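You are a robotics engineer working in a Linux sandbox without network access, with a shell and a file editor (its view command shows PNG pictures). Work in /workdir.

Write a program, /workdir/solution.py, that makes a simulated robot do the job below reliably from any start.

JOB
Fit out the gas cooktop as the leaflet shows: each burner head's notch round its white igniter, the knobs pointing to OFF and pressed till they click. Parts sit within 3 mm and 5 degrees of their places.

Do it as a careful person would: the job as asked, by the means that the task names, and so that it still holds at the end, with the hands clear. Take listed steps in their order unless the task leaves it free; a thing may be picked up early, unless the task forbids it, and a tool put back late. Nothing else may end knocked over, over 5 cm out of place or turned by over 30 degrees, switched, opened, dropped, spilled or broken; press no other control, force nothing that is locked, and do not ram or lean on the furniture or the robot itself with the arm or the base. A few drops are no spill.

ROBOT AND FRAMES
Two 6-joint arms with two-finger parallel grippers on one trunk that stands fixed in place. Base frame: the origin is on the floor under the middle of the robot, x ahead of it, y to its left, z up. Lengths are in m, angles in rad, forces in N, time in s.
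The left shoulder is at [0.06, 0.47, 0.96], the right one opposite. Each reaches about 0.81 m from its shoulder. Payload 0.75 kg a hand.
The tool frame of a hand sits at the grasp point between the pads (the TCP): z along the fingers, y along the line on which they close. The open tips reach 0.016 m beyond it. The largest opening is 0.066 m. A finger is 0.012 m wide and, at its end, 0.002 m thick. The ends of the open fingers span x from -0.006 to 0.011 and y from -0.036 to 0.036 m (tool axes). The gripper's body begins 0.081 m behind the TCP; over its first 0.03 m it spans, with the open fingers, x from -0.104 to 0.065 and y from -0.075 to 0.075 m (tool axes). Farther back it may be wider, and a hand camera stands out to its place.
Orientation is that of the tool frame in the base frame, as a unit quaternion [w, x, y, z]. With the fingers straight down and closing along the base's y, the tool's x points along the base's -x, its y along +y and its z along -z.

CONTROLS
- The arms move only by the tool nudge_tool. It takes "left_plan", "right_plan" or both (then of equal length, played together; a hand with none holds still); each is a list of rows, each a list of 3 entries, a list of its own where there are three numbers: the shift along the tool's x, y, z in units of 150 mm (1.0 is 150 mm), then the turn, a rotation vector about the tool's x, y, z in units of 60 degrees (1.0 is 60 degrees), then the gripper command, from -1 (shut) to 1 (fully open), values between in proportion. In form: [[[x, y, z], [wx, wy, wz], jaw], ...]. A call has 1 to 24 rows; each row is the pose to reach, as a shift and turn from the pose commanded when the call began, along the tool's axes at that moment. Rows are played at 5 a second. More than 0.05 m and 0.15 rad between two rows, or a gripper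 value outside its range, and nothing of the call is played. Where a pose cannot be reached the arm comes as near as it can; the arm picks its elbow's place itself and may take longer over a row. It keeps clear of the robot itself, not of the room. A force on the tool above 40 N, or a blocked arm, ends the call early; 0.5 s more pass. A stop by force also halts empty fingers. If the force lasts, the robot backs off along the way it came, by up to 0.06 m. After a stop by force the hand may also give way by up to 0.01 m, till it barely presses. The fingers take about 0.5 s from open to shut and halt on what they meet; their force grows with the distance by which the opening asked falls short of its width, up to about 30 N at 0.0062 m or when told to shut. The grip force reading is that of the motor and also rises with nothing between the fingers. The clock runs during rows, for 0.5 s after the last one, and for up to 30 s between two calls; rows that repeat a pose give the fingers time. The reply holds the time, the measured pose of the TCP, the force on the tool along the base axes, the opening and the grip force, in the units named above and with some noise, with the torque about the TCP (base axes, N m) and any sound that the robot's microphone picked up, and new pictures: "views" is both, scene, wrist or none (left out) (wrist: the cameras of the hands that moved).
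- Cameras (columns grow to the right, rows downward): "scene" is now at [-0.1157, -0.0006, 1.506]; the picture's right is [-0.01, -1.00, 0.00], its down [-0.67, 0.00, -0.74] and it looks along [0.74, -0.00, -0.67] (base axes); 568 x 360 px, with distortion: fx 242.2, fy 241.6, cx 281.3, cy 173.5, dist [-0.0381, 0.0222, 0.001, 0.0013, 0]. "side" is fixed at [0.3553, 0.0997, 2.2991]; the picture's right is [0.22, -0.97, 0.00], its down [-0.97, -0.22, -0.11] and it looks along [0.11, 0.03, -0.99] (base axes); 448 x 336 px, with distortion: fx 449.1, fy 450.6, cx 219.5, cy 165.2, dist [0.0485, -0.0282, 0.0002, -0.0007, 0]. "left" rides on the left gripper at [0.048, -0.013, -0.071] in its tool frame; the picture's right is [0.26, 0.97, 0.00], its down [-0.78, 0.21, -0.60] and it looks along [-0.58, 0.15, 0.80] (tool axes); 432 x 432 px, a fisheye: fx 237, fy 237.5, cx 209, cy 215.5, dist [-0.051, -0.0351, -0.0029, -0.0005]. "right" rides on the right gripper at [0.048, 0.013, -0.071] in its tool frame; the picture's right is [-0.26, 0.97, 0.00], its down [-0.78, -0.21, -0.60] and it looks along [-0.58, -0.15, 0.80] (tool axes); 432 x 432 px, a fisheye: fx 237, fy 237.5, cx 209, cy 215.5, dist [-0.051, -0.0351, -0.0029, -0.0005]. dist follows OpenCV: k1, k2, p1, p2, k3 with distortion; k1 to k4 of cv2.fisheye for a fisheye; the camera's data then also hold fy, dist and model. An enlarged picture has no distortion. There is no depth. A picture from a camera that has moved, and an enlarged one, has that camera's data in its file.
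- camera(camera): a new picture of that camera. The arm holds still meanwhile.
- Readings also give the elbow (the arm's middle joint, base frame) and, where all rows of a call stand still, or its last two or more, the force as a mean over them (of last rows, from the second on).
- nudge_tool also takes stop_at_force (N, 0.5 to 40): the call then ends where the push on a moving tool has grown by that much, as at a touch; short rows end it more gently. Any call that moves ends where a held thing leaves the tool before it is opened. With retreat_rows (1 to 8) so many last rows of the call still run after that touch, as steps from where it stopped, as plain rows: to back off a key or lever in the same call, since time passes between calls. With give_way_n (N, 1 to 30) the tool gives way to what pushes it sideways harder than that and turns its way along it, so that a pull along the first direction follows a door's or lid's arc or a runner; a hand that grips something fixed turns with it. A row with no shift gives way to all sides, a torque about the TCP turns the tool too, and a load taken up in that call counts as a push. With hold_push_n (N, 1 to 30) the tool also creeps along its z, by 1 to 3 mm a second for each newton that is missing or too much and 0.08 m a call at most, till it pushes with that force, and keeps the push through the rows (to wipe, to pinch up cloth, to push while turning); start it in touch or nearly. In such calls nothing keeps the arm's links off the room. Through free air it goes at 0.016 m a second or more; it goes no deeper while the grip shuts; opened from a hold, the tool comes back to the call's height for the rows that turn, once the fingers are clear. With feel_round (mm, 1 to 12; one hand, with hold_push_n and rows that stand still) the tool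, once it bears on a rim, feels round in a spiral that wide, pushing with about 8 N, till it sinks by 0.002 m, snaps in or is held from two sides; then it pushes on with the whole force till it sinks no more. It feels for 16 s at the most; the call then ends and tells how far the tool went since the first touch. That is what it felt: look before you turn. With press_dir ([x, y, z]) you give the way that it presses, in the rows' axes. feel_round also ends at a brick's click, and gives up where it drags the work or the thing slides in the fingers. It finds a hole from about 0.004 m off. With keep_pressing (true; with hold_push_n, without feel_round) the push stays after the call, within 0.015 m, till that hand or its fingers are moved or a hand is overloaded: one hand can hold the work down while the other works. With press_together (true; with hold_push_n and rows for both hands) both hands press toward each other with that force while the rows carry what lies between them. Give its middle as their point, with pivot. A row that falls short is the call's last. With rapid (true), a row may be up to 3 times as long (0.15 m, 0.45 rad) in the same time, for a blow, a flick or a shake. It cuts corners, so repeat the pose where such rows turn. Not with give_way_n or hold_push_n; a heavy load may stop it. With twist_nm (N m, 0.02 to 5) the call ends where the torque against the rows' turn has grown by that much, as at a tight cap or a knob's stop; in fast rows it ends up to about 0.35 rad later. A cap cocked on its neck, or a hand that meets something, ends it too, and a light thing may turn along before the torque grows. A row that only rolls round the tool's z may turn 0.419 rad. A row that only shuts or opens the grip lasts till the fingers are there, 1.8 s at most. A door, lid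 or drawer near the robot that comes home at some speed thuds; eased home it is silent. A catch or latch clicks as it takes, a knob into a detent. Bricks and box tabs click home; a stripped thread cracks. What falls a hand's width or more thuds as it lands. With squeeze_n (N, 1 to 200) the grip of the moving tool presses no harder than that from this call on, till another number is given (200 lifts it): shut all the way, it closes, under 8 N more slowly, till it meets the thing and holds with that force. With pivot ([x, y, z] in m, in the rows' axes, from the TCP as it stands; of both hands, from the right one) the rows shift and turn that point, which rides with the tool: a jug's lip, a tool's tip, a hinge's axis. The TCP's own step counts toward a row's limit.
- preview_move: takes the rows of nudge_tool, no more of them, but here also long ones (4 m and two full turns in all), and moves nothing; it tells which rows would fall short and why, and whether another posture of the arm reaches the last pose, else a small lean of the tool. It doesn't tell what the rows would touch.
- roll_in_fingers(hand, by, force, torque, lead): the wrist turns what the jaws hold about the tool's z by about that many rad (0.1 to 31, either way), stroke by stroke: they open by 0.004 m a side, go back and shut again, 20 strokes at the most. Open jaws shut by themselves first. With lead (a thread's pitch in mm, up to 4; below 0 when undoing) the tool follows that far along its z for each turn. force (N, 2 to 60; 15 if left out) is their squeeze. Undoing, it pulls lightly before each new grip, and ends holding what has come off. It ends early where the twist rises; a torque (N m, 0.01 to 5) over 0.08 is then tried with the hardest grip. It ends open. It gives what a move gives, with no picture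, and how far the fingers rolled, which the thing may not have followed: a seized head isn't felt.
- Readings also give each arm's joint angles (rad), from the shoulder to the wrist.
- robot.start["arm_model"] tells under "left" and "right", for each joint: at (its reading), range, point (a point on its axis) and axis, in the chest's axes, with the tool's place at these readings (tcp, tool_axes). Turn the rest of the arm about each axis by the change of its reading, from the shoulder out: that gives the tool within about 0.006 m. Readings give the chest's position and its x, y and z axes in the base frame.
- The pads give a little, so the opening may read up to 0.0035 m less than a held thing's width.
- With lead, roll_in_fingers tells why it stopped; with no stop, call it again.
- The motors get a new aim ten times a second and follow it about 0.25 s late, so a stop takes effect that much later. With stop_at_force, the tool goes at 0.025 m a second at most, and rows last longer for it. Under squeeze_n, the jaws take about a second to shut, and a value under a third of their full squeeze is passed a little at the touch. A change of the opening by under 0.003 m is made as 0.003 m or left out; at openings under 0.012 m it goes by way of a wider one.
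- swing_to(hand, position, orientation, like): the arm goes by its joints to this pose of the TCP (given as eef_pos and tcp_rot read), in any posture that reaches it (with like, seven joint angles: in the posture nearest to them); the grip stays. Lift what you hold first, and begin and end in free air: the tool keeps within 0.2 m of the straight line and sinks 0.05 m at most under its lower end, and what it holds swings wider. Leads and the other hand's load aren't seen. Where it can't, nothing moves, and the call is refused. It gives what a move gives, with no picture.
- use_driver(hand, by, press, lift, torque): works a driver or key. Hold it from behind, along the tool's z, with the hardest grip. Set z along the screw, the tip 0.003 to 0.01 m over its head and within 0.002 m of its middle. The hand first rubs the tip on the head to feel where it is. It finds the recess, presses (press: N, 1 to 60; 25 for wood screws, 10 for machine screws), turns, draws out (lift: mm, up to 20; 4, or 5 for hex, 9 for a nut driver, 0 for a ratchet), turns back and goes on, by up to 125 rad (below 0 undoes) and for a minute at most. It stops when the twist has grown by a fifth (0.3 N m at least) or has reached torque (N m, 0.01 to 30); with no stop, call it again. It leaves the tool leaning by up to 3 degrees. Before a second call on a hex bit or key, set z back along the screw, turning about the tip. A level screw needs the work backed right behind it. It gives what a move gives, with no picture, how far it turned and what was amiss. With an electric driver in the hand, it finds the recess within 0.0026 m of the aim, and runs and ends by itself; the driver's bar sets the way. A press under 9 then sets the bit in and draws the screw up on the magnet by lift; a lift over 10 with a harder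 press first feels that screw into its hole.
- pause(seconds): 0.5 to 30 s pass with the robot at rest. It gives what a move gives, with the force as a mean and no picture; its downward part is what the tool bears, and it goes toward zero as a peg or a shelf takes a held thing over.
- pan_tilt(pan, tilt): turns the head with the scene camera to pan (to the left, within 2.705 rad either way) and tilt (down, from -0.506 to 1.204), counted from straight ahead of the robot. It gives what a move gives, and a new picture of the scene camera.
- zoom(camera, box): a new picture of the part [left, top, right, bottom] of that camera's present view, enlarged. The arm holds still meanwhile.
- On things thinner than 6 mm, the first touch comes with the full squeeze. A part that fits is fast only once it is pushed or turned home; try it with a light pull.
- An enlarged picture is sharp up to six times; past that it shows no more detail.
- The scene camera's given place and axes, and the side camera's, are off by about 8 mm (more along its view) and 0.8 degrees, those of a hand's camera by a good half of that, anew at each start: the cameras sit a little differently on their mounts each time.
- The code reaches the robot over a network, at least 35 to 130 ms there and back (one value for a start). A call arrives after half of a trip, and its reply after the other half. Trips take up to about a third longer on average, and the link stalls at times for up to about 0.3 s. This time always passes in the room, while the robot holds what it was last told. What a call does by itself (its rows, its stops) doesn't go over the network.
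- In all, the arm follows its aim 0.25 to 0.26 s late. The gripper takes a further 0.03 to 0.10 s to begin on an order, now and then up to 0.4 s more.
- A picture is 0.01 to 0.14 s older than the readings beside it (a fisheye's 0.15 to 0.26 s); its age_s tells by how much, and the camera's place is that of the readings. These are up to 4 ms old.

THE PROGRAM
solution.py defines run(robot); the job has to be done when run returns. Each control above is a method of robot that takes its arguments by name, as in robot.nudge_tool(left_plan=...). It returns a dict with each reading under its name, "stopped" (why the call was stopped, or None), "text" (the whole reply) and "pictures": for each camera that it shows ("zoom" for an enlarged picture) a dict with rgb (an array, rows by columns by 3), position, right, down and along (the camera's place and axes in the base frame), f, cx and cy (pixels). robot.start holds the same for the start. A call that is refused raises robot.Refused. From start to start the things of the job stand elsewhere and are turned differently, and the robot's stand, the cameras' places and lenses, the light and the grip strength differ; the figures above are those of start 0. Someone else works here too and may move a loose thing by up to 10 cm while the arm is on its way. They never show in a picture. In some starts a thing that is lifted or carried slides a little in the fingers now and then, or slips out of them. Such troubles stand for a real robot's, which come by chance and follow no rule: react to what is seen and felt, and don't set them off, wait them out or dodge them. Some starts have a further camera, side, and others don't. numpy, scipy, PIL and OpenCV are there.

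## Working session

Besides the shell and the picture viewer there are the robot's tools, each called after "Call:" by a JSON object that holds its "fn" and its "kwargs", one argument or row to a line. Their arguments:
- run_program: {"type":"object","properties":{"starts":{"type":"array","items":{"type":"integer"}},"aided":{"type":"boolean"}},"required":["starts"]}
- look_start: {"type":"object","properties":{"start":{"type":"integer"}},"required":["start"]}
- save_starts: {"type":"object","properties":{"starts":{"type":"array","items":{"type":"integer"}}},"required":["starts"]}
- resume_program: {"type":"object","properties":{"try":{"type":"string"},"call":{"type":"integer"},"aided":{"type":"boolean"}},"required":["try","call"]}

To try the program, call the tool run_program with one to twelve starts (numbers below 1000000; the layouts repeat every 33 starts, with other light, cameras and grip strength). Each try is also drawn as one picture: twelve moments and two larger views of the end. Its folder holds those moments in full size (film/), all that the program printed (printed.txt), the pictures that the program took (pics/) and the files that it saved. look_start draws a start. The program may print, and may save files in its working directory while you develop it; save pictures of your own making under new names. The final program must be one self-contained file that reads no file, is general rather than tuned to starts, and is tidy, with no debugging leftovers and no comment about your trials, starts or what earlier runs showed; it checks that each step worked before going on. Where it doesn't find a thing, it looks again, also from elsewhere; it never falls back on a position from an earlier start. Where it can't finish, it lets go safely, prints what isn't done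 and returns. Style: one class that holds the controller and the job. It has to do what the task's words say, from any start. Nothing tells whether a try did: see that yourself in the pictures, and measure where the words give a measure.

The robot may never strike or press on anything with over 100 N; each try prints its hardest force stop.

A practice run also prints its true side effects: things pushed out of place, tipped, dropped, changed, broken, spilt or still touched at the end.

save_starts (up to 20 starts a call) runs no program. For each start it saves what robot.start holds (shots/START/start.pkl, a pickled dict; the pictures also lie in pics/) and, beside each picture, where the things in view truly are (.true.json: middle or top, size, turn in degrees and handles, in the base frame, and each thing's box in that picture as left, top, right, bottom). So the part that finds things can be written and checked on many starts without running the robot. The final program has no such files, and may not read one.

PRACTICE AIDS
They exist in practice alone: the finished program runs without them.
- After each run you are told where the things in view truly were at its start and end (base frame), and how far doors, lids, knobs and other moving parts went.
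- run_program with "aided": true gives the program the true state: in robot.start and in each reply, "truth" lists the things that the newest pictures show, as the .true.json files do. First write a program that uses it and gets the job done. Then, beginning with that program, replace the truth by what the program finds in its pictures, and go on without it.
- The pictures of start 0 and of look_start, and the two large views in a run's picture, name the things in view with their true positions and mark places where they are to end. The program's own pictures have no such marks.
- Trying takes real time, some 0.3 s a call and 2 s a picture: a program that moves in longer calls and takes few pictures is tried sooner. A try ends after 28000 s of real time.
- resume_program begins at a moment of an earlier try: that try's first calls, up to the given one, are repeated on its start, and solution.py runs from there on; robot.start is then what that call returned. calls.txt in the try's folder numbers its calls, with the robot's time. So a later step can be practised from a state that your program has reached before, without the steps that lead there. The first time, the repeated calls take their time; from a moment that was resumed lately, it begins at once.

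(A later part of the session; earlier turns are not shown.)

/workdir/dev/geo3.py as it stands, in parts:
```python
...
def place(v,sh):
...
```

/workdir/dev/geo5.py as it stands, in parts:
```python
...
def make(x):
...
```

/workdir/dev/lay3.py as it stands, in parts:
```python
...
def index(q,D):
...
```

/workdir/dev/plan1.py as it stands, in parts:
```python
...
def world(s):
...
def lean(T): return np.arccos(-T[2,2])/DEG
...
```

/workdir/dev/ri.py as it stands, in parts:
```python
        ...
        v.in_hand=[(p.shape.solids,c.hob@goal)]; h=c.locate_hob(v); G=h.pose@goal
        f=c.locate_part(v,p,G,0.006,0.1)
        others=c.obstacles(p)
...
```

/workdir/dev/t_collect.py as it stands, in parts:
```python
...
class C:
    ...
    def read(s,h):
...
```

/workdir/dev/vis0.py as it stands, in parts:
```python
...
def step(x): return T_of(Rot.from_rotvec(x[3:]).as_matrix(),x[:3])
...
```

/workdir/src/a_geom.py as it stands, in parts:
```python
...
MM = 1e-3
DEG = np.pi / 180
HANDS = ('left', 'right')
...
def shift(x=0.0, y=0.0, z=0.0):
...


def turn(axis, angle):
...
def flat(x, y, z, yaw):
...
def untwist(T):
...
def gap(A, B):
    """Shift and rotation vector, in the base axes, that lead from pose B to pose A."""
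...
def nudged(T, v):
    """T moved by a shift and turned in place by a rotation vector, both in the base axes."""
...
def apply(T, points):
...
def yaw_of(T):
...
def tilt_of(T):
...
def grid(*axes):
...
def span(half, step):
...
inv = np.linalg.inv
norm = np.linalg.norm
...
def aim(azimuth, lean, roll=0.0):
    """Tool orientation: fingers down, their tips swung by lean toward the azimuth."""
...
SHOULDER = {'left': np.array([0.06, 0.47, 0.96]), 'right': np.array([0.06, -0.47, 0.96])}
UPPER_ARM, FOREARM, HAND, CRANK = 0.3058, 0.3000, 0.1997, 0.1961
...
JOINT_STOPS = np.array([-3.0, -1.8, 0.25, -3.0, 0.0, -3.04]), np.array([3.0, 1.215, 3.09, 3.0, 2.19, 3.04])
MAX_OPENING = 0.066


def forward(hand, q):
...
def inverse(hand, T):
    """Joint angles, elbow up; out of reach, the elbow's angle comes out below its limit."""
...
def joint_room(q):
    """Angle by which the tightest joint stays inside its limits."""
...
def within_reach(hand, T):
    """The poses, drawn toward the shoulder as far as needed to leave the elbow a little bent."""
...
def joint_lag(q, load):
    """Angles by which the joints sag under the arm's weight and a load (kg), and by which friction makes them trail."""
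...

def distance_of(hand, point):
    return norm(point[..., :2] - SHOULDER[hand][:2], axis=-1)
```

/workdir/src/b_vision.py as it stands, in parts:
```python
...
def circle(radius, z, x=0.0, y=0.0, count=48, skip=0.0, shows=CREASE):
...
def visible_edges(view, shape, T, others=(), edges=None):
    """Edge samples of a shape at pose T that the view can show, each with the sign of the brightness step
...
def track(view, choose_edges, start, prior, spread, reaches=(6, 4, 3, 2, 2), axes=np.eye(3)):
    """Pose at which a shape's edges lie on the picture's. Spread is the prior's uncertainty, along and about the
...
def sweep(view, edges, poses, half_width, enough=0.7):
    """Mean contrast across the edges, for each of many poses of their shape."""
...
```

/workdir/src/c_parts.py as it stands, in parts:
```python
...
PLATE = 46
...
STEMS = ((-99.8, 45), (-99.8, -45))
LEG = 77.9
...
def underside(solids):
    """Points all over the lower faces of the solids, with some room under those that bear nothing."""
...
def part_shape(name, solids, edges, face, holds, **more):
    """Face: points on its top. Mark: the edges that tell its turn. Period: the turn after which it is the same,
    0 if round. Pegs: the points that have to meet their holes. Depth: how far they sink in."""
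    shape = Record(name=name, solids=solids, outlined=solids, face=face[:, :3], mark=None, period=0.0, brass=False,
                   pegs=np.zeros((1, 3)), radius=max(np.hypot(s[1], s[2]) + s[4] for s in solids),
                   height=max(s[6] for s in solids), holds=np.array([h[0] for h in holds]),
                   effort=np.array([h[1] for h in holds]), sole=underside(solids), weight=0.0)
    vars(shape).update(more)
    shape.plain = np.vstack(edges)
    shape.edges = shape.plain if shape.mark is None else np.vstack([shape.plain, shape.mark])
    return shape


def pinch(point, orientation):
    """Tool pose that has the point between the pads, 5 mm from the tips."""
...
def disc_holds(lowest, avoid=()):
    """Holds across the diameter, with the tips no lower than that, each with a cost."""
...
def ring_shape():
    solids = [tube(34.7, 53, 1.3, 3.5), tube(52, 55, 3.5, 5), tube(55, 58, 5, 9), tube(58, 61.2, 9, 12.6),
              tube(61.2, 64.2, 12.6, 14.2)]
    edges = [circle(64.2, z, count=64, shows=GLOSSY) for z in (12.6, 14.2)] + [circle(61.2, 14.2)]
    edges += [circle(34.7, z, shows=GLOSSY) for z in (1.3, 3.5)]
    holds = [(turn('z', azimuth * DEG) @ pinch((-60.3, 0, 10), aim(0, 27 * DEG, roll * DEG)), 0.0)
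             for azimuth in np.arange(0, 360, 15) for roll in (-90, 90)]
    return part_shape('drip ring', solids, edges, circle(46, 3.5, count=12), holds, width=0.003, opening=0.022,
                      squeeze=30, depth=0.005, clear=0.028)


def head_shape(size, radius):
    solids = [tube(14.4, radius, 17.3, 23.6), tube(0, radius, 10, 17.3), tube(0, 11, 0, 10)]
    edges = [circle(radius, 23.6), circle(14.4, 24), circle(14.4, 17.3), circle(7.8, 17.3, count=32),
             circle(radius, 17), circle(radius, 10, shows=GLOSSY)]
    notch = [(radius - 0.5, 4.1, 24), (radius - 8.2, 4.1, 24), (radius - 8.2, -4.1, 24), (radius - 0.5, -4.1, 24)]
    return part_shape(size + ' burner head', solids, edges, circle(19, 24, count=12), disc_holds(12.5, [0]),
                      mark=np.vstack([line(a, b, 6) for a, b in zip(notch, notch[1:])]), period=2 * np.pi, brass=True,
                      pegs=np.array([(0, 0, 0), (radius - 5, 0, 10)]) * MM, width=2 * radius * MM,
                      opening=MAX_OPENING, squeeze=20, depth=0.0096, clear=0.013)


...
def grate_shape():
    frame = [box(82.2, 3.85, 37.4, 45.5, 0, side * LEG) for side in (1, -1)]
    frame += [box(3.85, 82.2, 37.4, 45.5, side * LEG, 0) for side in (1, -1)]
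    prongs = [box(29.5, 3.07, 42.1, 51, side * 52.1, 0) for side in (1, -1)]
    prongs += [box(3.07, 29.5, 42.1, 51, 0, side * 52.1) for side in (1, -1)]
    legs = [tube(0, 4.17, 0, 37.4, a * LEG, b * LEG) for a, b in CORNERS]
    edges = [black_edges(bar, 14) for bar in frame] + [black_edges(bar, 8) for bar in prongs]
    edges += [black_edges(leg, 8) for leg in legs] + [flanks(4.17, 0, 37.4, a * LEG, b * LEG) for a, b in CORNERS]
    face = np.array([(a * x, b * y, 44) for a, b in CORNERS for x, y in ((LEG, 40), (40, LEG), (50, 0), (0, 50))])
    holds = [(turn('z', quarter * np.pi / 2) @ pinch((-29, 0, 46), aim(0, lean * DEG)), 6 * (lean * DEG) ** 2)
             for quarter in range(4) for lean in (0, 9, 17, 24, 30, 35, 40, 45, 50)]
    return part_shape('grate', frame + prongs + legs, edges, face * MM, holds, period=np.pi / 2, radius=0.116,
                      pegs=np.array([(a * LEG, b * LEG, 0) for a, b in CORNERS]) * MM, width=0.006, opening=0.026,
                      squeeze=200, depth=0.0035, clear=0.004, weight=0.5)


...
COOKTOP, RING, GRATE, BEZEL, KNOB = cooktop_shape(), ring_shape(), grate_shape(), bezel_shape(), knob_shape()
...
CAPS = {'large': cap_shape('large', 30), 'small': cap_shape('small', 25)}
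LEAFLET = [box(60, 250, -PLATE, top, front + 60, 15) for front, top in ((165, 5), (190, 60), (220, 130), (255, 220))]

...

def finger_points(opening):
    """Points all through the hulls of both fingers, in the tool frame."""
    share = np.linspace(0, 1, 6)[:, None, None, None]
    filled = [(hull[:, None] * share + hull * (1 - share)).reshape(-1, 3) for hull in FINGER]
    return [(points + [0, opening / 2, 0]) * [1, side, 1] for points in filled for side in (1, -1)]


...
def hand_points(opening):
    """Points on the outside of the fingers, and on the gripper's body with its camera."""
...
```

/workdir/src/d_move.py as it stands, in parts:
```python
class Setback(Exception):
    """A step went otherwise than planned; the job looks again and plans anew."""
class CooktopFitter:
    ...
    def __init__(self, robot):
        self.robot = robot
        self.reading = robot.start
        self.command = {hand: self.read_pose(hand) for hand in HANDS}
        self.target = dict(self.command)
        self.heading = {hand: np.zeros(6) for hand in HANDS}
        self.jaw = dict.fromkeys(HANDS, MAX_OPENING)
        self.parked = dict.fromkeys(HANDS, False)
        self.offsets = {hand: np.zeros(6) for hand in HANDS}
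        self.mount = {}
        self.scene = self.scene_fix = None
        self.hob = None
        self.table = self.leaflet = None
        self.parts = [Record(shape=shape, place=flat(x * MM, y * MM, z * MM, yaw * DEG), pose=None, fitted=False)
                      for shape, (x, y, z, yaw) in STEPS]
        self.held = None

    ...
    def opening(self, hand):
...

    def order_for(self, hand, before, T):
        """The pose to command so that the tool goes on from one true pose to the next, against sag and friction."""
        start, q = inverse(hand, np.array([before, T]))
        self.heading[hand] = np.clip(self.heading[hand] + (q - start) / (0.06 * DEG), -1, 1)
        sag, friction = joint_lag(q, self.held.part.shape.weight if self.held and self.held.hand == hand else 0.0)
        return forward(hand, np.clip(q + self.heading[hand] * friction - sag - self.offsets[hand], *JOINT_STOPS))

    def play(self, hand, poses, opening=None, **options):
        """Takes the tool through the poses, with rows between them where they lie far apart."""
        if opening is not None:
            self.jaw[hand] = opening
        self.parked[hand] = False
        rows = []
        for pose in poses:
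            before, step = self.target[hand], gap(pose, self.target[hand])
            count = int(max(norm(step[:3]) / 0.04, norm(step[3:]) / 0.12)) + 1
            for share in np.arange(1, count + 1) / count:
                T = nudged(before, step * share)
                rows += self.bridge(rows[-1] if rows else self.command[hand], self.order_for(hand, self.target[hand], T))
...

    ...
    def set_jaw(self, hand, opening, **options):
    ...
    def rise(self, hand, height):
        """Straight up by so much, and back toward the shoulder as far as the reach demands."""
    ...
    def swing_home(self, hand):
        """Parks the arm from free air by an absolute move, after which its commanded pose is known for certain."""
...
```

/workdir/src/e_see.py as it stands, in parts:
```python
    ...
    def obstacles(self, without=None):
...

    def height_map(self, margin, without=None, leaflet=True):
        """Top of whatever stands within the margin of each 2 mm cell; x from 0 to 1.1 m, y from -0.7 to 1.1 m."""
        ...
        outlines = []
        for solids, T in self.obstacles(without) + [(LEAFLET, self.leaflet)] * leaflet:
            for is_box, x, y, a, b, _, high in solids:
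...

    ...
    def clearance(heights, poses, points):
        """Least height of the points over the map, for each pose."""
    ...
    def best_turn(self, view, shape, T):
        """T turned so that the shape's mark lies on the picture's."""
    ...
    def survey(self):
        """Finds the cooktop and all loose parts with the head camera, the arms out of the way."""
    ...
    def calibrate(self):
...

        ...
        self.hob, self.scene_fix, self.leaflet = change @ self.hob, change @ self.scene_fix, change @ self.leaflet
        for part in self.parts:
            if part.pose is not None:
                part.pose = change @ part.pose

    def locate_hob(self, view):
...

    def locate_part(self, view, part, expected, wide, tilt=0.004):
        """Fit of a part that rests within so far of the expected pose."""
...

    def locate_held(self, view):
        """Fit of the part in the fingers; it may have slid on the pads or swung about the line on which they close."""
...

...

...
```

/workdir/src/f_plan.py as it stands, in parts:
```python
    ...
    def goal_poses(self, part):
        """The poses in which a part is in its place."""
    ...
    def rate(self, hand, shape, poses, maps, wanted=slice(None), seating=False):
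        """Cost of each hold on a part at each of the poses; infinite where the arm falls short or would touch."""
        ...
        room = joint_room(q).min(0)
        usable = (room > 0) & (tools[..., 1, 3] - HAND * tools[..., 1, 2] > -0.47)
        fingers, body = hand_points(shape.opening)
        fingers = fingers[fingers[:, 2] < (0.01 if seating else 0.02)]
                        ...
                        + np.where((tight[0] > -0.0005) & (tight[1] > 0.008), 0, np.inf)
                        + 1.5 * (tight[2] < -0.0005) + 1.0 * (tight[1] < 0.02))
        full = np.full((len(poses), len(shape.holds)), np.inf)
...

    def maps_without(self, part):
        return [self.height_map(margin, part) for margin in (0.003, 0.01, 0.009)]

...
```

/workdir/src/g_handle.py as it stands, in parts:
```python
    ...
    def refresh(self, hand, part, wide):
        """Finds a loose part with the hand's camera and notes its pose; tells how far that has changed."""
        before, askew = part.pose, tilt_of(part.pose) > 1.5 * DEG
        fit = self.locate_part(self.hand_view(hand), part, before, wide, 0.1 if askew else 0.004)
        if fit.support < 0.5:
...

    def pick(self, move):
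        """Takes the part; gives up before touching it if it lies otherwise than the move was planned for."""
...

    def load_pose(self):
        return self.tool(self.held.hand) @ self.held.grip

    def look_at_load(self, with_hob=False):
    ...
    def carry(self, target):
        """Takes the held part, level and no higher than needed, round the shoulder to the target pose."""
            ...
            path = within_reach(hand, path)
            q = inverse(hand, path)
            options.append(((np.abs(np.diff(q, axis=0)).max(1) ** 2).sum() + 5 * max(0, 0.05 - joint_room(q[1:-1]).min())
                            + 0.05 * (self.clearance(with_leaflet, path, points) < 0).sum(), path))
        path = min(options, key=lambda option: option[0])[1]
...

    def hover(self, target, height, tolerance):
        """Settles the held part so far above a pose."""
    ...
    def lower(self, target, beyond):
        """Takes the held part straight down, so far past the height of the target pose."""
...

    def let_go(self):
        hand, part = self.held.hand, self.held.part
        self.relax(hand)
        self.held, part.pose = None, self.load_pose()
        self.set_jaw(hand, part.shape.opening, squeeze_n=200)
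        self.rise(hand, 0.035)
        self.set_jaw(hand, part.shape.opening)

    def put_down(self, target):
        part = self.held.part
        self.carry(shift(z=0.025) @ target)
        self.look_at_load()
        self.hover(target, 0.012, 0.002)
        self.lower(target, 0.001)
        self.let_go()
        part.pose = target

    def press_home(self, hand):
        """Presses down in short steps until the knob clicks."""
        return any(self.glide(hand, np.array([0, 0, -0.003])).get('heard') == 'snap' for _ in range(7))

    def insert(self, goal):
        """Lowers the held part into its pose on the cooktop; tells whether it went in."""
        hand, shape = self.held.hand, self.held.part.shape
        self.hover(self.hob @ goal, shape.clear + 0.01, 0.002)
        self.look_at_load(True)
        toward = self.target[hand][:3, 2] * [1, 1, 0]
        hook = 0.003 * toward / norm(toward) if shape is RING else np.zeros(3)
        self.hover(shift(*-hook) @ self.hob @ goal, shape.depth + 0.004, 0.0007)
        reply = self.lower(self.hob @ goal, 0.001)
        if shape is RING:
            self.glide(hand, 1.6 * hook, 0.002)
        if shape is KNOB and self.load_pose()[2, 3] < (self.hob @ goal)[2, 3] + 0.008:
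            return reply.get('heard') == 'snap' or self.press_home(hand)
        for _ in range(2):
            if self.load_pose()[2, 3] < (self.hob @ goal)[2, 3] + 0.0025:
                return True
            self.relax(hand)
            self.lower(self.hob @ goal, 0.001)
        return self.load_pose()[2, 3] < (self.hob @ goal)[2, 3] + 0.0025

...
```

View /workdir/pics/m.png

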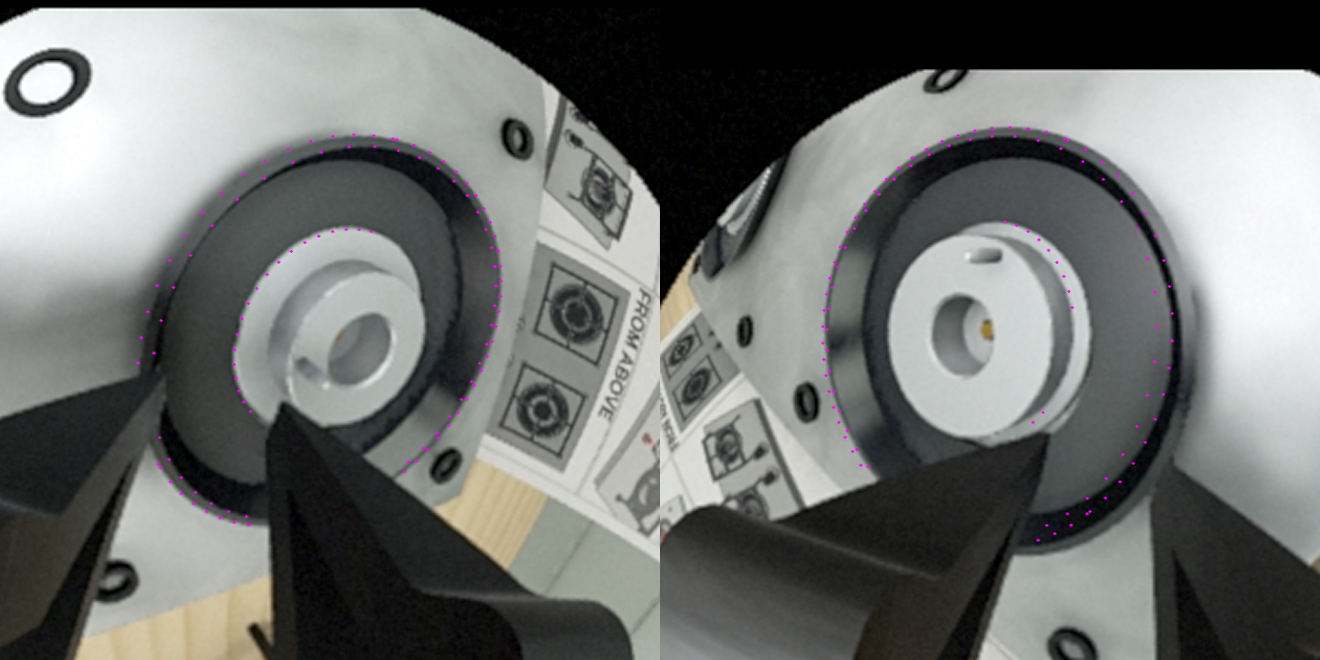

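```bash
cd /workdir; cp -r src dev/src_ctx5; python3 - <<'E'
import re
def sub(f,a,b,n=1):
    s=open(f).read(); assert a in s,(f,a); open(f,'w').write(s.replace(a,b,n))
sub('src/a_geom.py','''def distance_of(hand, point):
    return norm(point[..., :2] - SHOULDER[hand][:2], axis=-1)
''','''def distance_of(hand, point):
    return norm(point[..., :2] - SHOULDER[hand][:2], axis=-1)


def toward_shoulder(hand, point):
    return np.r_[SHOULDER[hand][:2] - point[:2], 0] / distance_of(hand, point)


def shoulder_strain(hand, tools, loads, weight):
    """Share of its strength that the shoulder needs to lift the tool and a weight (kg) at these poses."""
    q = inverse(hand, tools)
    return (1.34 * UPPER_ARM * np.sin(q[..., 1] + CRANK) + 0.725 * FOREARM * np.sin(q[..., 1] + q[..., 2])
            + 0.259 * distance_of(hand, tools[..., :3, 3]) + 0.72 * weight * distance_of(hand, loads[..., :3, 3]))
''')
sub('src/a_geom.py','MAX_OPENING = 0.066\n','MAX_OPENING = 0.066\nMAX_STRAIN = 0.97\n')
sub('src/c_parts.py','''    0 if round. Pegs: the points that have to meet their holes. Depth: how far they sink in."""''','''    0 if round. Pegs: the points that have to meet their holes. Depth: how far they sink in. Clear: the height
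    at which it passes over its place. Reach: how far from the shoulder that place may be."""''')
sub('src/c_parts.py','sole=underside(solids), weight=0.0)','sole=underside(solids), weight=0.0, reach=1.0)')
sub('src/c_parts.py','''+ [circle(61.2, 14.2)]''','''+ [circle(61.2, 14.2), circle(52, 3.5)]''')
sub('src/c_parts.py','depth=0.005, clear=0.028)','depth=0.005, clear=0.028, reach=0.745)')
sub('src/c_parts.py','depth=0.0096, clear=0.013)','depth=0.0096, clear=0.013, reach=0.71)')
sub('src/c_parts.py','''depth=0.0035, clear=0.004, weight=0.5)
''','''depth=0.0035, clear=0.004, weight=0.5, reach=0.66)


def handle_shape(holds, opening):
    """Holds by which something is drawn along without being lifted."""
    return Record(holds=np.array([h[0] for h in holds]), effort=np.array([h[1] for h in holds]), opening=opening,
                  clear=0.0, weight=0.0)
''')
sub('src/c_parts.py','''LEAFLET = [''','''STEM_HANDLE = handle_shape(disc_holds(6), 0.026)
FRAME_HANDLE = handle_shape([(turn('z', quarter * np.pi / 2) @ pinch((-42, side * LEG, 42), aim(0, lean * DEG)), lean / 20)
                             for quarter in range(4) for side in (1, -1) for lean in (17, 30, 40, 47)], 0.026)
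LEAFLET = [''')
sub('src/d_move.py','''            count = int(max(norm(step[:3]) / 0.04, norm(step[3:]) / 0.12)) + 1
''','''            lifting = -np.diff(inverse(hand, np.array([before, pose]))[:, 1])[0] if self.load_of(hand) else 0.0
            count = int(max(norm(step[:3]) / 0.04, norm(step[3:]) / 0.12, lifting / (1.2 * DEG))) + 1
''')
sub('src/d_move.py','''        sag, friction = joint_lag(q, self.held.part.shape.weight if self.held and self.held.hand == hand else 0.0)
''','''        sag, friction = joint_lag(q, self.load_of(hand))
''')
sub('src/d_move.py','''    def order_for(''','''    def load_of(self, hand):
        return self.held.part.shape.weight if self.held and self.held.hand == hand else 0.0

    def order_for(''')
sub('src/d_move.py','''        self.hob = None
        self.table = self.leaflet = None''','''        self.hob = self.hob_home = None
        self.table = self.leaflet = None''')
sub('src/e_see.py','''    def height_map(self, margin, without=None, leaflet=True):''','''    def height_map(self, margin, without=None, leaflet=True, more=()):''')
sub('src/e_see.py','''[(LEAFLET, self.leaflet)] * leaflet:''','''[(LEAFLET, self.leaflet)] * leaflet + list(more):''')
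sub('src/e_see.py','''        for part in self.parts:
            if part.pose is not None:
                part.pose = change @ part.pose
''','''        self.hob_home = self.hob
        for part in self.parts:
            if part.pose is not None:
                part.pose = change @ part.pose
''')
s=open('src/e_see.py').read()
a=s.index('    def locate_part('); b=s.index('    def locate_held(')
s=s[:a]+'''    def locate_part(self, view, part, expected, wide, askew=False):
        """Fit of a part that rests within so far of the expected pose; askew, it may also lie on something."""
        shape = part.shape
        others = [(solids, T) for solids, T in self.obstacles(part) if norm(T[:2, 3] - expected[:2, 3]) < 0.3]
        spread = [0.01, 0.01, 0.003, 0.1, 0.1, 0.1] if askew else [0.01, 0.01, 0.002, 0.004, 0.004, 0.1]

        def fit_from(start):
            T = start
            if shape.mark is not None:
                T = track(view, lambda T: visible_edges(view, shape, T, others, shape.plain), T, T, spread, (5, 3)).pose
                T = self.best_turn(view, shape, T)
            prior = start @ turn('z', yaw_of(inv(start) @ T))
            return track(view, lambda T: visible_edges(view, shape, T, others), T, prior, spread, (5, 4, 3, 2, 2, 2))

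        near = grid(span(wide, 0.0015), span(wide, 0.0015), span(6, 1.5) * DEG if shape is GRATE else [0.0])
        poses = expected @ flat(near[:, 0], near[:, 1], 0, near[:, 2])
        starts = [poses[np.argmax(sweep(view, visible_edges(view, shape, expected, others, shape.plain), poses, 0.002))]]
        if askew:
            around = turn('z', np.arange(6) * np.pi / 3)
            propped = around @ shift(-0.002, 0, 0.003) @ turn('y', -0.003 / shape.radius) @ inv(around)
            starts += [starts[0] @ shift(z=shape.depth), *(expected @ propped)]
        fit = fit_from(expected)
        for other in map(fit_from, starts):
            fit = other if other.support > fit.support + 0.03 else fit
        return fit

'''+s[b:]
open('src/e_see.py','w').write(s)

s=open('src/f_plan.py').read()
s=s.replace('''        usable = (room > 0) & (tools[..., 1, 3] - HAND * tools[..., 1, 2] > -0.47)
''','''        strain = shoulder_strain(hand, tools, poses[:, None], shape.weight)
        usable = (room > 0) & (strain < MAX_STRAIN) & (tools[..., 1, 3] - HAND * tools[..., 1, 2] > -0.47)
''').replace('''                        + 1.5 * (tight[2] < -0.0005) + 1.0 * (tight[1] < 0.02))''','''                        + 1.5 * (tight[2] < -0.0005) + 1.0 * (tight[1] < 0.02) + 40 * np.maximum(strain[usable] - 0.9, 0))''')
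a=s.index('    def maps_without(')
s=s[:a]+'''    def maps_without(self, part, more=()):
        return [self.height_map(margin, part, more=more) for margin in (0.003, 0.01, 0.009)]

    def free_spots(self, part, heights, hands):
        """Poses in which a part can be put down, in groups that differ only in their turn; those that the hands
        reach best come first."""
        shape, plate = part.shape, self.hob[2, 3]
        spots = grid(np.arange(0.26, 0.85, 0.01), np.arange(-0.4, 0.8, 0.01))
        spots = spots[np.argsort(np.max([np.abs(distance_of(hand, spots) - 0.42) for hand in hands], 0))]
        feet, groups = circle(0.7 * shape.radius / MM, 0, count=12)[:, :3], []
        for spot in np.vstack([part.pose[:2, 3], spots]):
            if len(groups) == 30:
                break
            if any(norm(spot - group[0, :2, 3]) < 0.018 for group in groups):
                continue
            ends = apply(shift(*spot), feet)
            raised = shape is RING and (np.abs(apply(inv(self.hob), ends)[:, :2]) < [0.135, 0.23]).all()
            pose = flat(*spot, plate if raised else plate - PLATE * MM, yaw_of(part.pose))
            on_table = ((ends[:, :2] > self.table[0]) & (ends[:, :2] < self.table[1])).all()
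            if on_table and self.clearance(heights, pose, shape.sole) > -0.001:
                groups.append(pose @ turn('z', np.arange(0, 360, 15) * DEG))
        return groups

    @staticmethod
    def cheapest(action, part, hand, shape, poses, costs):
        where, hold = np.unravel_index(np.argmin(costs), costs.shape)
        return Record(action=action, cost=costs[where, hold], part=part, hand=hand, hold=shape.holds[hold],
                      target=poses[where])

    def plan(self, part, keep_free=()):
        """The cheapest next move toward a part's place: right there, or to where it can be taken anew. With solids
        whose room is to be kept free, it is only set aside."""
        shape, goals, maps = part.shape, self.goal_poses(part), self.maps_without(part)
        take = {hand: self.rate(hand, shape, part.pose[None], maps)[0] for hand in HANDS}
        give = {hand: 1.5 * self.rate(hand, shape, goals, maps, seating=True) for hand in HANDS}
        if self.held:
            points = np.vstack(hand_points(shape.opening))
            apart = apply(part.pose @ shape.holds, points)[..., 1].min(1) - apply(self.tool('right'), points)[:, 1].max()
            return self.cheapest(self.seat, part, 'left', shape, goals,
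                                 take['left'] + give['left'] + np.where(apart > 0.008, 0, np.inf))
        moves = [self.cheapest(self.seat, part, hand, shape, goals, take[hand] + give[hand]) for hand in HANDS]
        if shape is GRATE:
            moves += self.grate_detours(part, take['right'], maps)
        elif keep_free:
            onward = give['left'].min(0) if np.isfinite(give['left']).any() else shape.effort
            moves = moves[:1] + self.stopovers(part, take, {'left': onward}, self.maps_without(part, keep_free))
            moves[0].cost = np.inf
        elif min(move.cost for move in moves) > min(give[hand].min() for hand in HANDS) + 6:
            moves += self.stopovers(part, take, {hand: give[hand].min(0) for hand in HANDS}, maps)
        return min(moves, key=lambda move: move.cost)

    def stopovers(self, part, take, onward, maps):
        """Moves to free spots, given the cost of each hold where the part lies and at its place."""
        shape, moves = part.shape, []
        hands = {min(costs, key=lambda hand: costs[hand].min()) for costs in (take, onward)}
        for poses in self.free_spots(part, maps[2], hands):
            wanted = {hand: np.isfinite(np.minimum(take[hand], onward.get(hand, np.inf))) for hand in HANDS}
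            there = {hand: self.rate(hand, shape, poses, maps, wanted[hand]) for hand in HANDS}
            rest = np.min([(there[hand] + onward[hand]).min(1) for hand in onward], 0)[:, None]
            moves += [self.cheapest(self.put_down, part, hand, shape, poses, 0.6 * (take[hand] + there[hand]) + rest + 3)
                      for hand in HANDS]
        return moves

    def grate_detours(self, part, take, maps):
        """The right hand may pass a grate to the left one, and either may first draw it near enough to lift it."""
        poses = flat(0.38, 0, self.hob[2, 3] + 0.04, np.arange(4) * np.pi / 2)
        facing = np.where((poses[:, None] @ GRATE.holds)[..., 1, 2] > 0.69, 30, np.inf)
        moves = [self.cheapest(self.pass_over, part, 'right', GRATE, poses,
                               take + self.rate('right', GRATE, poses, maps) + facing)]
        for hand in HANDS:
            beyond = distance_of(hand, part.pose[:3, 3]) - 0.63
            if beyond > 0.015 and part.pose[2, 3] < self.hob[2, 3] - 0.03:
                poses = np.array([shift(*beyond * toward_shoulder(hand, part.pose[:3, 3])) @ part.pose, part.pose])
                costs = self.rate(hand, FRAME_HANDLE, poses, maps).sum(0, keepdims=True) + 60
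                moves.append(self.cheapest(self.draw_near, part, hand, FRAME_HANDLE, poses, costs))
        return moves

    def next_part(self):
        """The leaflet's first part that is not yet fitted; of a pair, the one whose place is nearer."""
        for pair in zip(self.parts[::2], self.parts[1::2]):
            left_over = [part for part in pair if not part.fitted]
            if left_over:
                return min(left_over, key=lambda part: distance_of('left', (self.hob @ part.place)[:3, 3]))
        return None
'''
open('src/f_plan.py','w').write(s)

s=open('src/g_handle.py').read()
s=s.replace("wide, 0.1 if askew else 0.004)","wide, askew)").replace("before, askew = part.pose, tilt_of(part.pose) > 1.5 * DEG","before, askew = part.pose, bool(self.held) or tilt_of(part.pose) > 1.5 * DEG")
a=s.index('    def pick('); b=s.index('    def load_pose(')
s=s[:a]+'''    def grasp(self, move):
        """Shuts the fingers on the part; gives up before touching it if it lies otherwise than was planned for."""
        hand, part, shape = move.hand, move.part, move.part.shape
        tips = finger_tips(shape.opening)
        depth = shape.height - apply(move.hold, tips)[:, 2].min() + 0.008
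        if not self.held:
            self.park(HANDS[hand == 'left'])
        self.travel(hand, within_reach(hand, shift(z=depth + 0.03) @ part.pose @ move.hold), shape.opening)
        change = self.refresh(hand, part, 0.012)
        if norm(change[:3]) > 0.009 or norm(change[3:]) > 8 * DEG:
            return False
        self.settle(hand, shift(z=depth) @ part.pose @ move.hold, tips, 0.002)
        self.refresh(hand, part, 0.0045)
        self.settle(hand, part.pose @ move.hold, tips, 0.0012, depth)
        self.shut_on(hand, shape.name, shape.width, shape.squeeze)
        return True

    def shut_on(self, hand, name, width, squeeze):
        self.set_jaw(hand, 0.0, squeeze_n=squeeze)
        if not -0.005 < self.opening(hand) - width < 0.004:
            raise Setback(f'the fingers missed the {name}')

    def release(self, hand, opening):
        self.set_jaw(hand, opening, squeeze_n=200)
        self.rise(hand, 0.035)
        self.set_jaw(hand, opening)

    def lift(self, move):
        """Takes up the grasped part, from where it lies or from the other hand."""
        hand, part, giver = move.hand, move.part, self.held
        grip = inv(self.tool(hand)) @ part.pose
        grip[1, 3] = inv(move.hold)[1, 3]
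        if giver:
            self.set_jaw(giver.hand, part.shape.opening)
        else:
            part.origin = part.pose
        self.held = Record(part=part, hand=hand, grip=grip)
        if giver:
            self.set_jaw(hand, 0.0)
            self.release(giver.hand, part.shape.opening)
            self.park(giver.hand)
        else:
            self.rise(hand, 0.02 + (part.shape.clear if part.pose[2, 3] > self.hob[2, 3] - 0.01 else 0))
        self.look_at_load()

'''+s[b:]
s=s.replace('''                            + 0.05 * (self.clearance(with_leaflet, path, points) < 0).sum(), path))''','''                            + 0.05 * (self.clearance(with_leaflet, path, points) < 0).sum() + 20 * max(0, strain - MAX_STRAIN),
                            path))''').replace('''            q = inverse(hand, path)
''','''            q, strain = inverse(hand, path), shoulder_strain(hand, path, path @ self.held.grip, shape.weight).max()
''')
a=s.index('    def let_go(')
s=s[:a]+'''    def let_go(self):
        hand, part = self.held.hand, self.held.part
        self.relax(hand)
        self.held, part.pose = None, self.load_pose()
        self.release(hand, part.shape.opening)

    def lay_down(self, target):
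        part = self.held.part
        self.carry(shift(z=0.025) @ target)
        self.look_at_load()
        self.hover(target, 0.012, 0.002)
        self.lower(target, 0.001)
        self.let_go()
        part.pose = target

    def put_down(self, move):
        self.lift(move)
        self.lay_down(move.target)

    def pass_over(self, move):
        """Holds a grate out to the left hand, which takes it by the opposite prong."""
        self.lift(move)
        self.carry(move.target)
        self.set_jaw(move.hand, 0.0)
        self.look_at_load()
        move.part.pose = self.load_pose()

    def draw_near(self, move):
        """Slides a grate along the table."""
        hand, part, before = move.hand, move.part, self.tool(move.hand)
        self.glide(hand, gap(move.target, part.pose)[:3])
        self.relax(hand)
        part.pose = shift(*gap(self.tool(hand), before)[:2]) @ part.pose
        self.release(hand, part.shape.opening)
        self.refresh(hand, part, 0.012)

    def press_home(self, hand):
        """Presses down in short steps until the knob clicks."""
        return any(self.glide(hand, np.array([0, 0, -0.003])).get('heard') == 'snap' for _ in range(7))

    def height_over(self, goal):
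        return self.load_pose()[2, 3] - (self.hob @ goal)[2, 3]

    def insert(self, goal, aside):
        """Lowers the held part into its pose on the cooktop; tells whether it went in."""
        hand, shape = self.held.hand, self.held.part.shape
        self.hover(self.hob @ goal, shape.clear + 0.01, 0.002)
        self.look_at_load(True)
        outward = self.target[hand][:3, 2] * [1, 1, 0]
        outward = outward / norm(outward) if shape is RING else -toward_shoulder(hand, self.target[hand][:3, 3])
        self.hover(shift(*outward * (aside - 0.003 * (shape is RING))) @ self.hob @ goal, shape.depth + 0.004, 0.0007)
        reply = self.lower(self.hob @ goal, 0.001)
        if shape is RING:
            self.glide(hand, 0.005 * outward, 0.002)
        if shape is KNOB:
            return self.height_over(goal) < 0.008 and (reply.get('heard') == 'snap' or self.press_home(hand))
        if 0.0015 < self.height_over(goal) < 0.0065:
            self.glide(hand, np.array([0, 0, -0.003]))
        return self.height_over(goal) < max(0.6 * shape.depth, 0.0025)

    def seat(self, move):
        self.lift(move)
        hand, part, shape = move.hand, move.part, move.part.shape
        goal = inv(self.hob) @ move.target
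        self.carry(shift(z=shape.clear + 0.015) @ move.target)
        for attempt, aside in enumerate((0, -0.0015, 0.001, 0)):
            if attempt:
                self.relax(hand)
                self.rise(hand, shape.clear + 0.012)
                self.set_jaw(hand, 0.0)
            self.look_at_load(True)
            home = self.insert(goal, aside)
            if home:
                break
        self.let_go()
        if self.inspect(hand, part, goal) and (home or shape is not KNOB):
            part.fitted, part.pose = True, goal

    def inspect(self, hand, part, goal):
        """Whether the hand's camera shows the part in its pose on the cooktop; notes where it is."""
        view = self.hand_view(hand)
        view.in_hand = [(part.shape.solids, self.hob @ goal)]
        hob = self.locate_hob(view).pose
        fit = self.locate_part(view, part, hob @ goal, 0.009, True)
        if fit.support < 0.4:
            raise Setback(f'the {part.shape.name} does not show in its place')
        part.pose = self.hob @ inv(hob) @ fit.pose
        self.error = error = untwist(inv(hob @ goal) @ fit.pose)
        lifted = error[2] + part.shape.radius * norm(error[3:5])
        return norm(error[:2]) < 0.0028 and lifted < 0.003 and abs(error[5]) < 3.5 * DEG

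    def carry_out(self, move):
        if np.isinf(move.cost):
            raise Setback(f'the {move.part.shape.name} is out of reach')
        if self.grasp(move):
            move.action(move)
'''
open('src/g_handle.py','w').write(s)
sub('src/c_parts.py','def finger_points(','''def finger_tips(opening):
    return np.array([(0.003, side * opening / 2, 0.016) for side in (1, -1)])


def finger_points(''')
open('src/h_job.py','w').write('''
    # ------------------------------------------------------------ sliding the cooktop

    def slid(self, point, way):
        """The cooktop's pose after a point of it has been drawn or pushed along a way; off centre, it turns too."""
        lever = np.cross(point - self.hob[:3, 3], way)[2] / norm(way) / 0.175
        share = 1 / (1 + lever ** 2)
        return nudged(self.hob, np.r_[share * way, 0, 0, share * norm(way) * lever / 0.175])

    def shortfall(self, part, hob):
        """By how much the cooktop stands too far off for a part; the knobs have to be within reach over the grates."""
        parts = [part] + self.parts[-2:] * (part.shape is GRATE)
        return max(distance_of('left', (hob @ other.place)[:3, 3]) for other in parts) - part.shape.reach

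    def tow(self, part):
        """Draws the cooktop near enough for a part, after setting aside what lies in its way."""
        hand, stems = 'left', self.hob @ shift(*np.transpose(STEMS) * MM)
        distances = distance_of(hand, stems[:, :3, 3])
        stem = stems[np.argmax(np.where(distances < 0.705, distances, -distances))]
        for length in np.arange(0.012, 0.11, 0.003):
            way = length * toward_shoulder(hand, stem[:3, 3])
            if self.shortfall(part, self.slid(stem[:3, 3], way)) < -0.006 - max(0, part.shape.reach - 0.71):
                break
        swept = [(COOKTOP.solids, self.slid(stem[:3, 3], share * way)) for share in (0.5, 1)]
        for other in self.parts:
            if other.pose is not None and not other.fitted and other.shape.radius < 0.05:
                if self.clearance(self.height_map(0.002, other, False, swept), other.pose, other.shape.sole) < -0.035:
                    move = self.plan(other, swept)
                    if np.isfinite(move.cost):
                        return self.carry_out(move)
        costs = self.rate(hand, STEM_HANDLE, np.array([stem, shift(*way) @ stem]), self.maps_without(None)).sum(0)
        if np.isinf(costs.min()):
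            raise Setback('the cooktop is out of reach')
        hold = inv(self.hob) @ stem @ STEM_HANDLE.holds[np.argmin(costs)]
        self.park('right')
        self.travel(hand, within_reach(hand, shift(z=0.045) @ self.hob @ hold), STEM_HANDLE.opening)
        self.locate_hob(self.hand_view(hand))
        self.settle(hand, self.hob @ hold, finger_tips(STEM_HANDLE.opening), 0.0015, 0.02)
        self.shut_on(hand, 'cooktop', 0.006, 200)
        self.glide(hand, way * (1 + 0.005 / length), 0.003)
        self.relax(hand)
        return self.start_over()

    def push_back(self):
        """Pushes the cooktop by its near wall to about where it stood."""
        hand, way = 'left', gap(self.hob_home, self.hob)[:3] * [1, 1, 0]
        direction, way = way / norm(way), way * (1 - 0.02 / norm(way))
        wall = apply(self.hob, grid([-0.135 * np.sign(self.hob[0, 0])], span(0.2, 0.02), [-0.024]))
        wanted = apply(shift(*-0.02 * direction) @ self.hob_home, COOKTOP.edges[:, :3])
        point, length = min(((point, length) for point in wall for length in norm(way) * np.arange(1, 1.6, 0.05)),
                            key=lambda push: norm(apply(self.slid(push[0], push[1] * direction), COOKTOP.edges[:, :3]) - wanted))
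        start = shift(*point - 0.025 * direction) @ aim(np.arctan2(direction[1], direction[0]), 20 * DEG) @ shift(z=-0.016)
        self.park('right')
        self.travel(hand, shift(z=0.08) @ start, 0.0)
        self.glide(hand, np.array([0, 0, -0.08]), 0.01)
        self.glide(hand, (length + 0.027) * direction, 0.003)
        self.glide(hand, -0.03 * direction)
        self.start_over()

    # ------------------------------------------------------------ the job

    def still_holding(self):
        hand, shape = self.held.hand, self.held.part.shape
        self.set_jaw(hand, 0.0)
        return self.opening(hand) > shape.width - 0.005 and self.locate_held(self.hand_view(hand)).support > 0.3

    def start_over(self):
        """Puts back what is in the fingers, takes both arms out of the way and looks at everything anew."""
        if self.held and self.still_holding():
            self.rise(self.held.hand, 0.03)
            self.lay_down(self.held.part.origin)
        self.held = None
        for hand in HANDS:
            if not self.parked[hand]:
                self.set_jaw(hand, min(self.opening(hand) + 0.016, MAX_OPENING), squeeze_n=200)
                self.rise(hand, 0.06)
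                self.swing_home(hand)
        self.survey()

    def advance(self):
        """Makes the next move; tells whether there was one to make."""
        part = self.next_part()
        if part is None:
            if norm(gap(self.hob, self.hob_home)[:2]) < 0.04:
                return False
            self.push_back()
        elif part.pose is None:
            raise Setback(f'the {part.shape.name} is not to be seen')
        elif not self.held and self.shortfall(part, self.hob) > 0:
            self.tow(part)
        else:
            self.carry_out(self.plan(part))
        return True
''')
E
cat > dev/plan2.py <<'E'
exec(open('/workdir/dev/plan1.py').read().split("if __name__")[0])
class Sim(CooktopFitter):
    def carry_out(c,b):
        p=b.part; name=b.action.__name__
        if np.isinf(b.cost): c.txt+=' X'; b.target=c.goal_poses(p)[0]; name='seat'
        else: c.txt+=' %s%s%.0f/%.0f'%(p.shape.name.split()[-1][0] if name!='seat' or 1 else '',b.hand[0].upper(),lean(b.hold),b.cost%30)+dict(seat='',put_down='^>' if b.target[2,3]>0.76 else '>',pass_over='P',draw_near='D')[name]
        c.held=None; p.pose=b.target
        if name=='pass_over': c.held=Record(part=p,hand='right',grip=inv(b.hold)); c.T=b.target@b.hold
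        if name=='seat': p.fitted=True; p.pose=inv(c.hob)@b.target
    def tool(c,h): return c.T
    def park(c,h): pass
    def travel(c,h,T,o=None): c.T=T
    def hand_view(c,h): pass
    def locate_hob(c,v): pass
    def settle(c,h,T,*a): c.T=T
    def shut_on(c,*a): pass
    def relax(c,*a): pass
    def start_over(c): pass
    def glide(c,h,way,step=0):
        if step==0.003 and c.next_part():
            way=way*(1-0.005/norm(way)); c.hob=c.slid(apply(c.T,np.array([[0.003,0,0.011]]))[0],way); c.txt+=' TOW%.0f(L%.0f)'%(norm(way)*1e3,lean(c.T))
        elif step==0.003:
            d=way/norm(way); way=way-0.027*d; p=apply(c.T,np.array([[0,0,0.016]]))[0]+0.025*d; c.hob=c.slid(p,way); c.txt+=' PUSH%.0f room %.2f -> %s'%(norm(way)*1e3,joint_room(inverse(h,shift(z=-0.08)@c.T)),(gap(c.hob,c.hob_home)[[0,1,5]]*[1e3,1e3,57]).round())
for s in map(int,sys.argv[1:]):
    c=world(s); c.__class__=Sim; c.hob_home=c.hob; c.txt=''; t0=time.time()
    try:
        for k in range(40):
            if not c.advance(): break
    except Setback as e: c.txt+=' SETBACK '+str(e)
    print(s,c.txt,'%.0fs'%(time.time()-t0),flush=True)
E
timeout 500 python3 dev/plan2.py $(seq 0 19); sed -i 's/c.locate_part(v,p,G,0.006,0.1)/c.locate_part(v,p,G,0.009,True)/' dev/ri.py; timeout 100 python3 dev/ri.py | cut -c1-100
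```

```text
0  rL27/2 rR27/3 hL9/4 hL30/6 cL9/2 cL30/5 gL17/2 TOW36(L9) gR45/7P gL35/8 bL0/1 bR9/5> bL9/1 kL9/2 kL0/1 2s
1  rL27/2 rR27/6^> rL27/2 hL9/2 hL24/4 cL9/2 cL24/4 gL9/1 TOW12(L9) gR30/4D X bL0/1 bL35/6 kL0/1 kL0/1 1s
2  rL27/2 rR27/6 hL0/1 hL17/3 cL0/2 cL24/4 gL24/6 gR45/7P gL35/7 bL0/1 bL9/2 kL0/1 kL0/1 0s
3  rL27/2 rR27/2 hL17/2 hL35/8 cL17/2 cL35/6 gL40/11 TOW54(L9) X bL0/1 bL24/4 kL0/1 kL0/1 PUSH35 room 0.10 -> [-16.  15.  -2.] 1s
4  rL27/2 rR27/3 hL0/2 hR0/7> hL17/3 cL9/1 cL17/3 TOW48(L35) gL24/3 gR45/9P gL35/5 bL17/3 bL30/8 kL18/7> kL17/2 kL24/4 PUSH28 room -0.13 -> [-18.   9.   0.] 2s
5  rL27/2 hL0/4> TOW72(L17) rR27/3 hL24/8> hL17/3 hL40/10 cL17/3 cR45/9 gL30/4 kL0/5> kL9/5> TOW48(L9) gR17/3D gR45/9P gL35/6 bL0/1 bR0/9> bL24/5 kL0/1 kL0/1 PUSH108 room 0.07 -> [-17.  14.   1.] 5s
6  rL27/2 rL27/3 hL0/1 hL9/3 cL0/2 cL9/2 gL0/1 gR17/2D X bL0/1 bL0/2 kL0/1 kL9/3 0s
7  rL27/2 rR27/6^> rL27/2 hL9/3 hL30/6 cL9/2 cL30/5 gL17/2D gL17/5 TOW24(L9) gR17/3D gR45/7P gL35/8 bL9/2 bR17/6> bL9/1 kL0/1 kL30/5 2s
8  rL27/2 rR27/5 hL0/2 hL24/4 cL9/2 cL24/3 gL9/1 gR45/8P gL35/8 bL0/2 bL17/3 kL0/1 kL0/1 0s
9  rL27/2 rL27/4 hL0/2 hL9/2 cL0/2 cL17/3 gL17/2 gR50/11P gL35/5 bL9/2 bL17/3 kL0/1 kL0/1 0s
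10  rL27/2 rR27/3 hL9/3 hL30/7 cL9/2 cL30/5 gL24/4 kL0/5> TOW30(L9) gR30/4D X bL0/1 bR17/5> bL9/1 kL0/1 kL0/1 2s
11  rL27/2 rR27/3 hL9/4 TOW15(L9) hL35/8 cL9/2 cL35/6 gL24/6 TOW54(L9) gR17/2D X bL0/1 bR0/5> bL9/2 kL0/1 kL18/7> kL0/1 PUSH50 room 0.10 -> [-16.  15.  -2.] 3s
12  rL27/2 rR27/6^> rL27/2 hL9/3 hL30/6 cL9/2 cL30/5 gL30/4D gL24/4 TOW33(L9) gR50/11P gL35/7 bL0/1 bR9/5> bL9/1 kL0/1 kL0/1 2s
13  rL27/2 rR27/3 hL9/3 hL30/6 cL9/2 cR9/9> cL30/5 gL17/2D gL17/5 kL0/5> TOW39(L9) gR17/3D gR45/7P gL35/8 bL0/1 bR9/5> bL9/2 kL0/1 kL0/1 4s
14  rL27/2 rR27/6^> rL27/2 hL17/4 hL35/6 cL9/2 cL35/6 gL17/3 kL0/5> TOW48(L9) gR17/3D X bL0/1 bR17/6> bL9/1 kL0/1 kL0/1 2s
15  rL27/2 rR27/6^> rL27/2 hL9/2 hL30/5 cL9/2 cL24/4 gL17/2 TOW18(L9) gR17/2D gR45/7P gL35/7 bL0/1 bR9/5> bL9/1 kL0/1 kL0/1 2s
16  rL27/2 rR27/2 hL9/2 cL0/13> SETBACK the cooktop is out of reach 1s
17  rL27/2 hL24/8> cL0/7> TOW66(L17) rR27/2 hL17/2 hL35/8 cL17/2 cL35/6 gL30/5D gL24/3 kL9/5> TOW48(L9) gR17/3D X bL0/2 bR9/9> bL24/5 kL0/1 kL9/2 PUSH105 room 0.08 -> [-15.  13.   1.] 5s
18  rL27/2 rR27/3 hR0/6> hL17/2 TOW36(L9) hL0/10> hL35/6 cL9/2 cL35/6 gL30/7 TOW51(L9) gR45/6P gL35/7 bL0/1 bL35/6 kL35/8> kL0/1 kL9/2 PUSH74 room 0.08 -> [-15.  13.  -0.] 2s
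19  rL27/2 rR27/6^> rL27/2 hL9/4 hL35/8 cL9/2 cL35/6 gL9/2 kL0/5> TOW57(L9) gR45/9P gL35/7 bL0/1 bL35/7 kL0/1 kL0/1 PUSH37 room 0.09 -> [-16.  12.  -2.] 2s
024_start0 60 (0.3 1.6 0.0 tilt 0 yaw 0) [0.6 0.2 0.0 | -0.5 0.5 0.0] 0.59 76 [0.6 0.2 0.0 | -0.5 0.
024_start0 83 (-0.7 -1.6 0.0 tilt 0 yaw 0) [-0.9 -1.4 0.2 | 0.2 0.2 -0.0] 0.56 77 [-0.9 -1.4 0.2 | 0
024_start1 75 (0.8 -0.3 0.0 tilt 0 yaw 0) [0.2 0.2 0.4 | -0.1 0.0 0.0] 0.65 90 [0.2 0.2 0.4 | -0.1 0
024_start1 99 (1.1 -0.6 0.0 tilt 0 yaw 0) [1.7 0.9 0.5 | 0.0 -0.0 -0.0] 0.69 95 [1.7 0.9 0.5 | 0.0 -
024_start2 62 (0.2 1.5 0.0 tilt 0 yaw 0) [0.1 0.6 0.5 | -0.2 0.3 -0.0] 0.67 88 [0.1 0.6 0.5 | -0.2 0
024_start2 86 (0.4 -1.5 0.0 tilt 0 yaw 0) [0.9 0.5 0.1 | -0.0 -0.0 0.0] 0.66 89 [0.9 0.5 0.1 | -0.0 
024_start3 60 (1.9 1.7 0.0 tilt 0 yaw 0) [0.8 0.4 -0.2 | 0.1 -0.2 -0.0] 0.60 76 [0.8 0.4 -0.2 | 0.1 
024_start3 83 (0.1 -0.4 0.0 tilt 0 yaw 0) [0.8 0.1 0.6 | 0.3 -1.1 -0.0] 0.69 95 [0.8 0.1 0.6 | 0.3 -
028_start0 56 (1.0 1.0 0.0 tilt 0 yaw 0) [0.2 0.5 -0.2 | -0.1 0.1 0.0] 0.56 72 [0.2 0.5 -0.1 | -0.0 
028_start0 80 (1.0 -1.0 0.0 tilt 0 yaw 0) [-0.1 -0.9 0.1 | 0.2 0.1 -0.0] 0.61 81 [-0.1 -0.9 0.1 | 0.
028_start1 85 (1.5 -0.9 0.0 tilt 0 yaw 0) [0.1 0.1 0.5 | -0.1 0.2 0.0] 0.69 93 [0.1 0.1 0.5 | -0.1 0
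028_start1 111 (-2.1 -1.3 0.0 tilt 0 yaw 0) [-0.9 -0.2 1.2 | -0.5 -1.3 -0.0] 0.62 84 [-0.9 -0.2 1.2 
028_start2 66 (8.1 5.7 3.0 tilt 3 yaw 0) [6.0 5.3 3.0 | -1.4 2.7 -0.0] 0.67 102 [6.0 5.3 3.1 | -1.4 
028_start2 92 (1.8 -2.1 0.0 tilt 0 yaw 0) [0.3 -1.1 0.1 | 0.0 -0.1 -0.0] 0.63 85 [0.3 -1.1 0.1 | 0.1
028_start2 124 (2.2 1.0 3.0 tilt 3 yaw 0) [1.0 1.6 2.7 | -1.8 1.8 -0.0] 0.72 99 [1.0 1.6 2.7 | -1.8 
028_start3 54 (1.6 1.0 0.0 tilt 0 yaw 0) [0.0 0.5 0.5 | 0.7 -1.1 0.0] 0.56 73 [0.1 0.4 0.7 | 0.4 -1.
028_start3 80 (-0.2 0.0 0.0 tilt 0 yaw 0) [-0.4 -0.5 0.3 | 0.0 0.2 0.0] 0.62 80 [-0.4 -0.5 0.3 | 0.0
```

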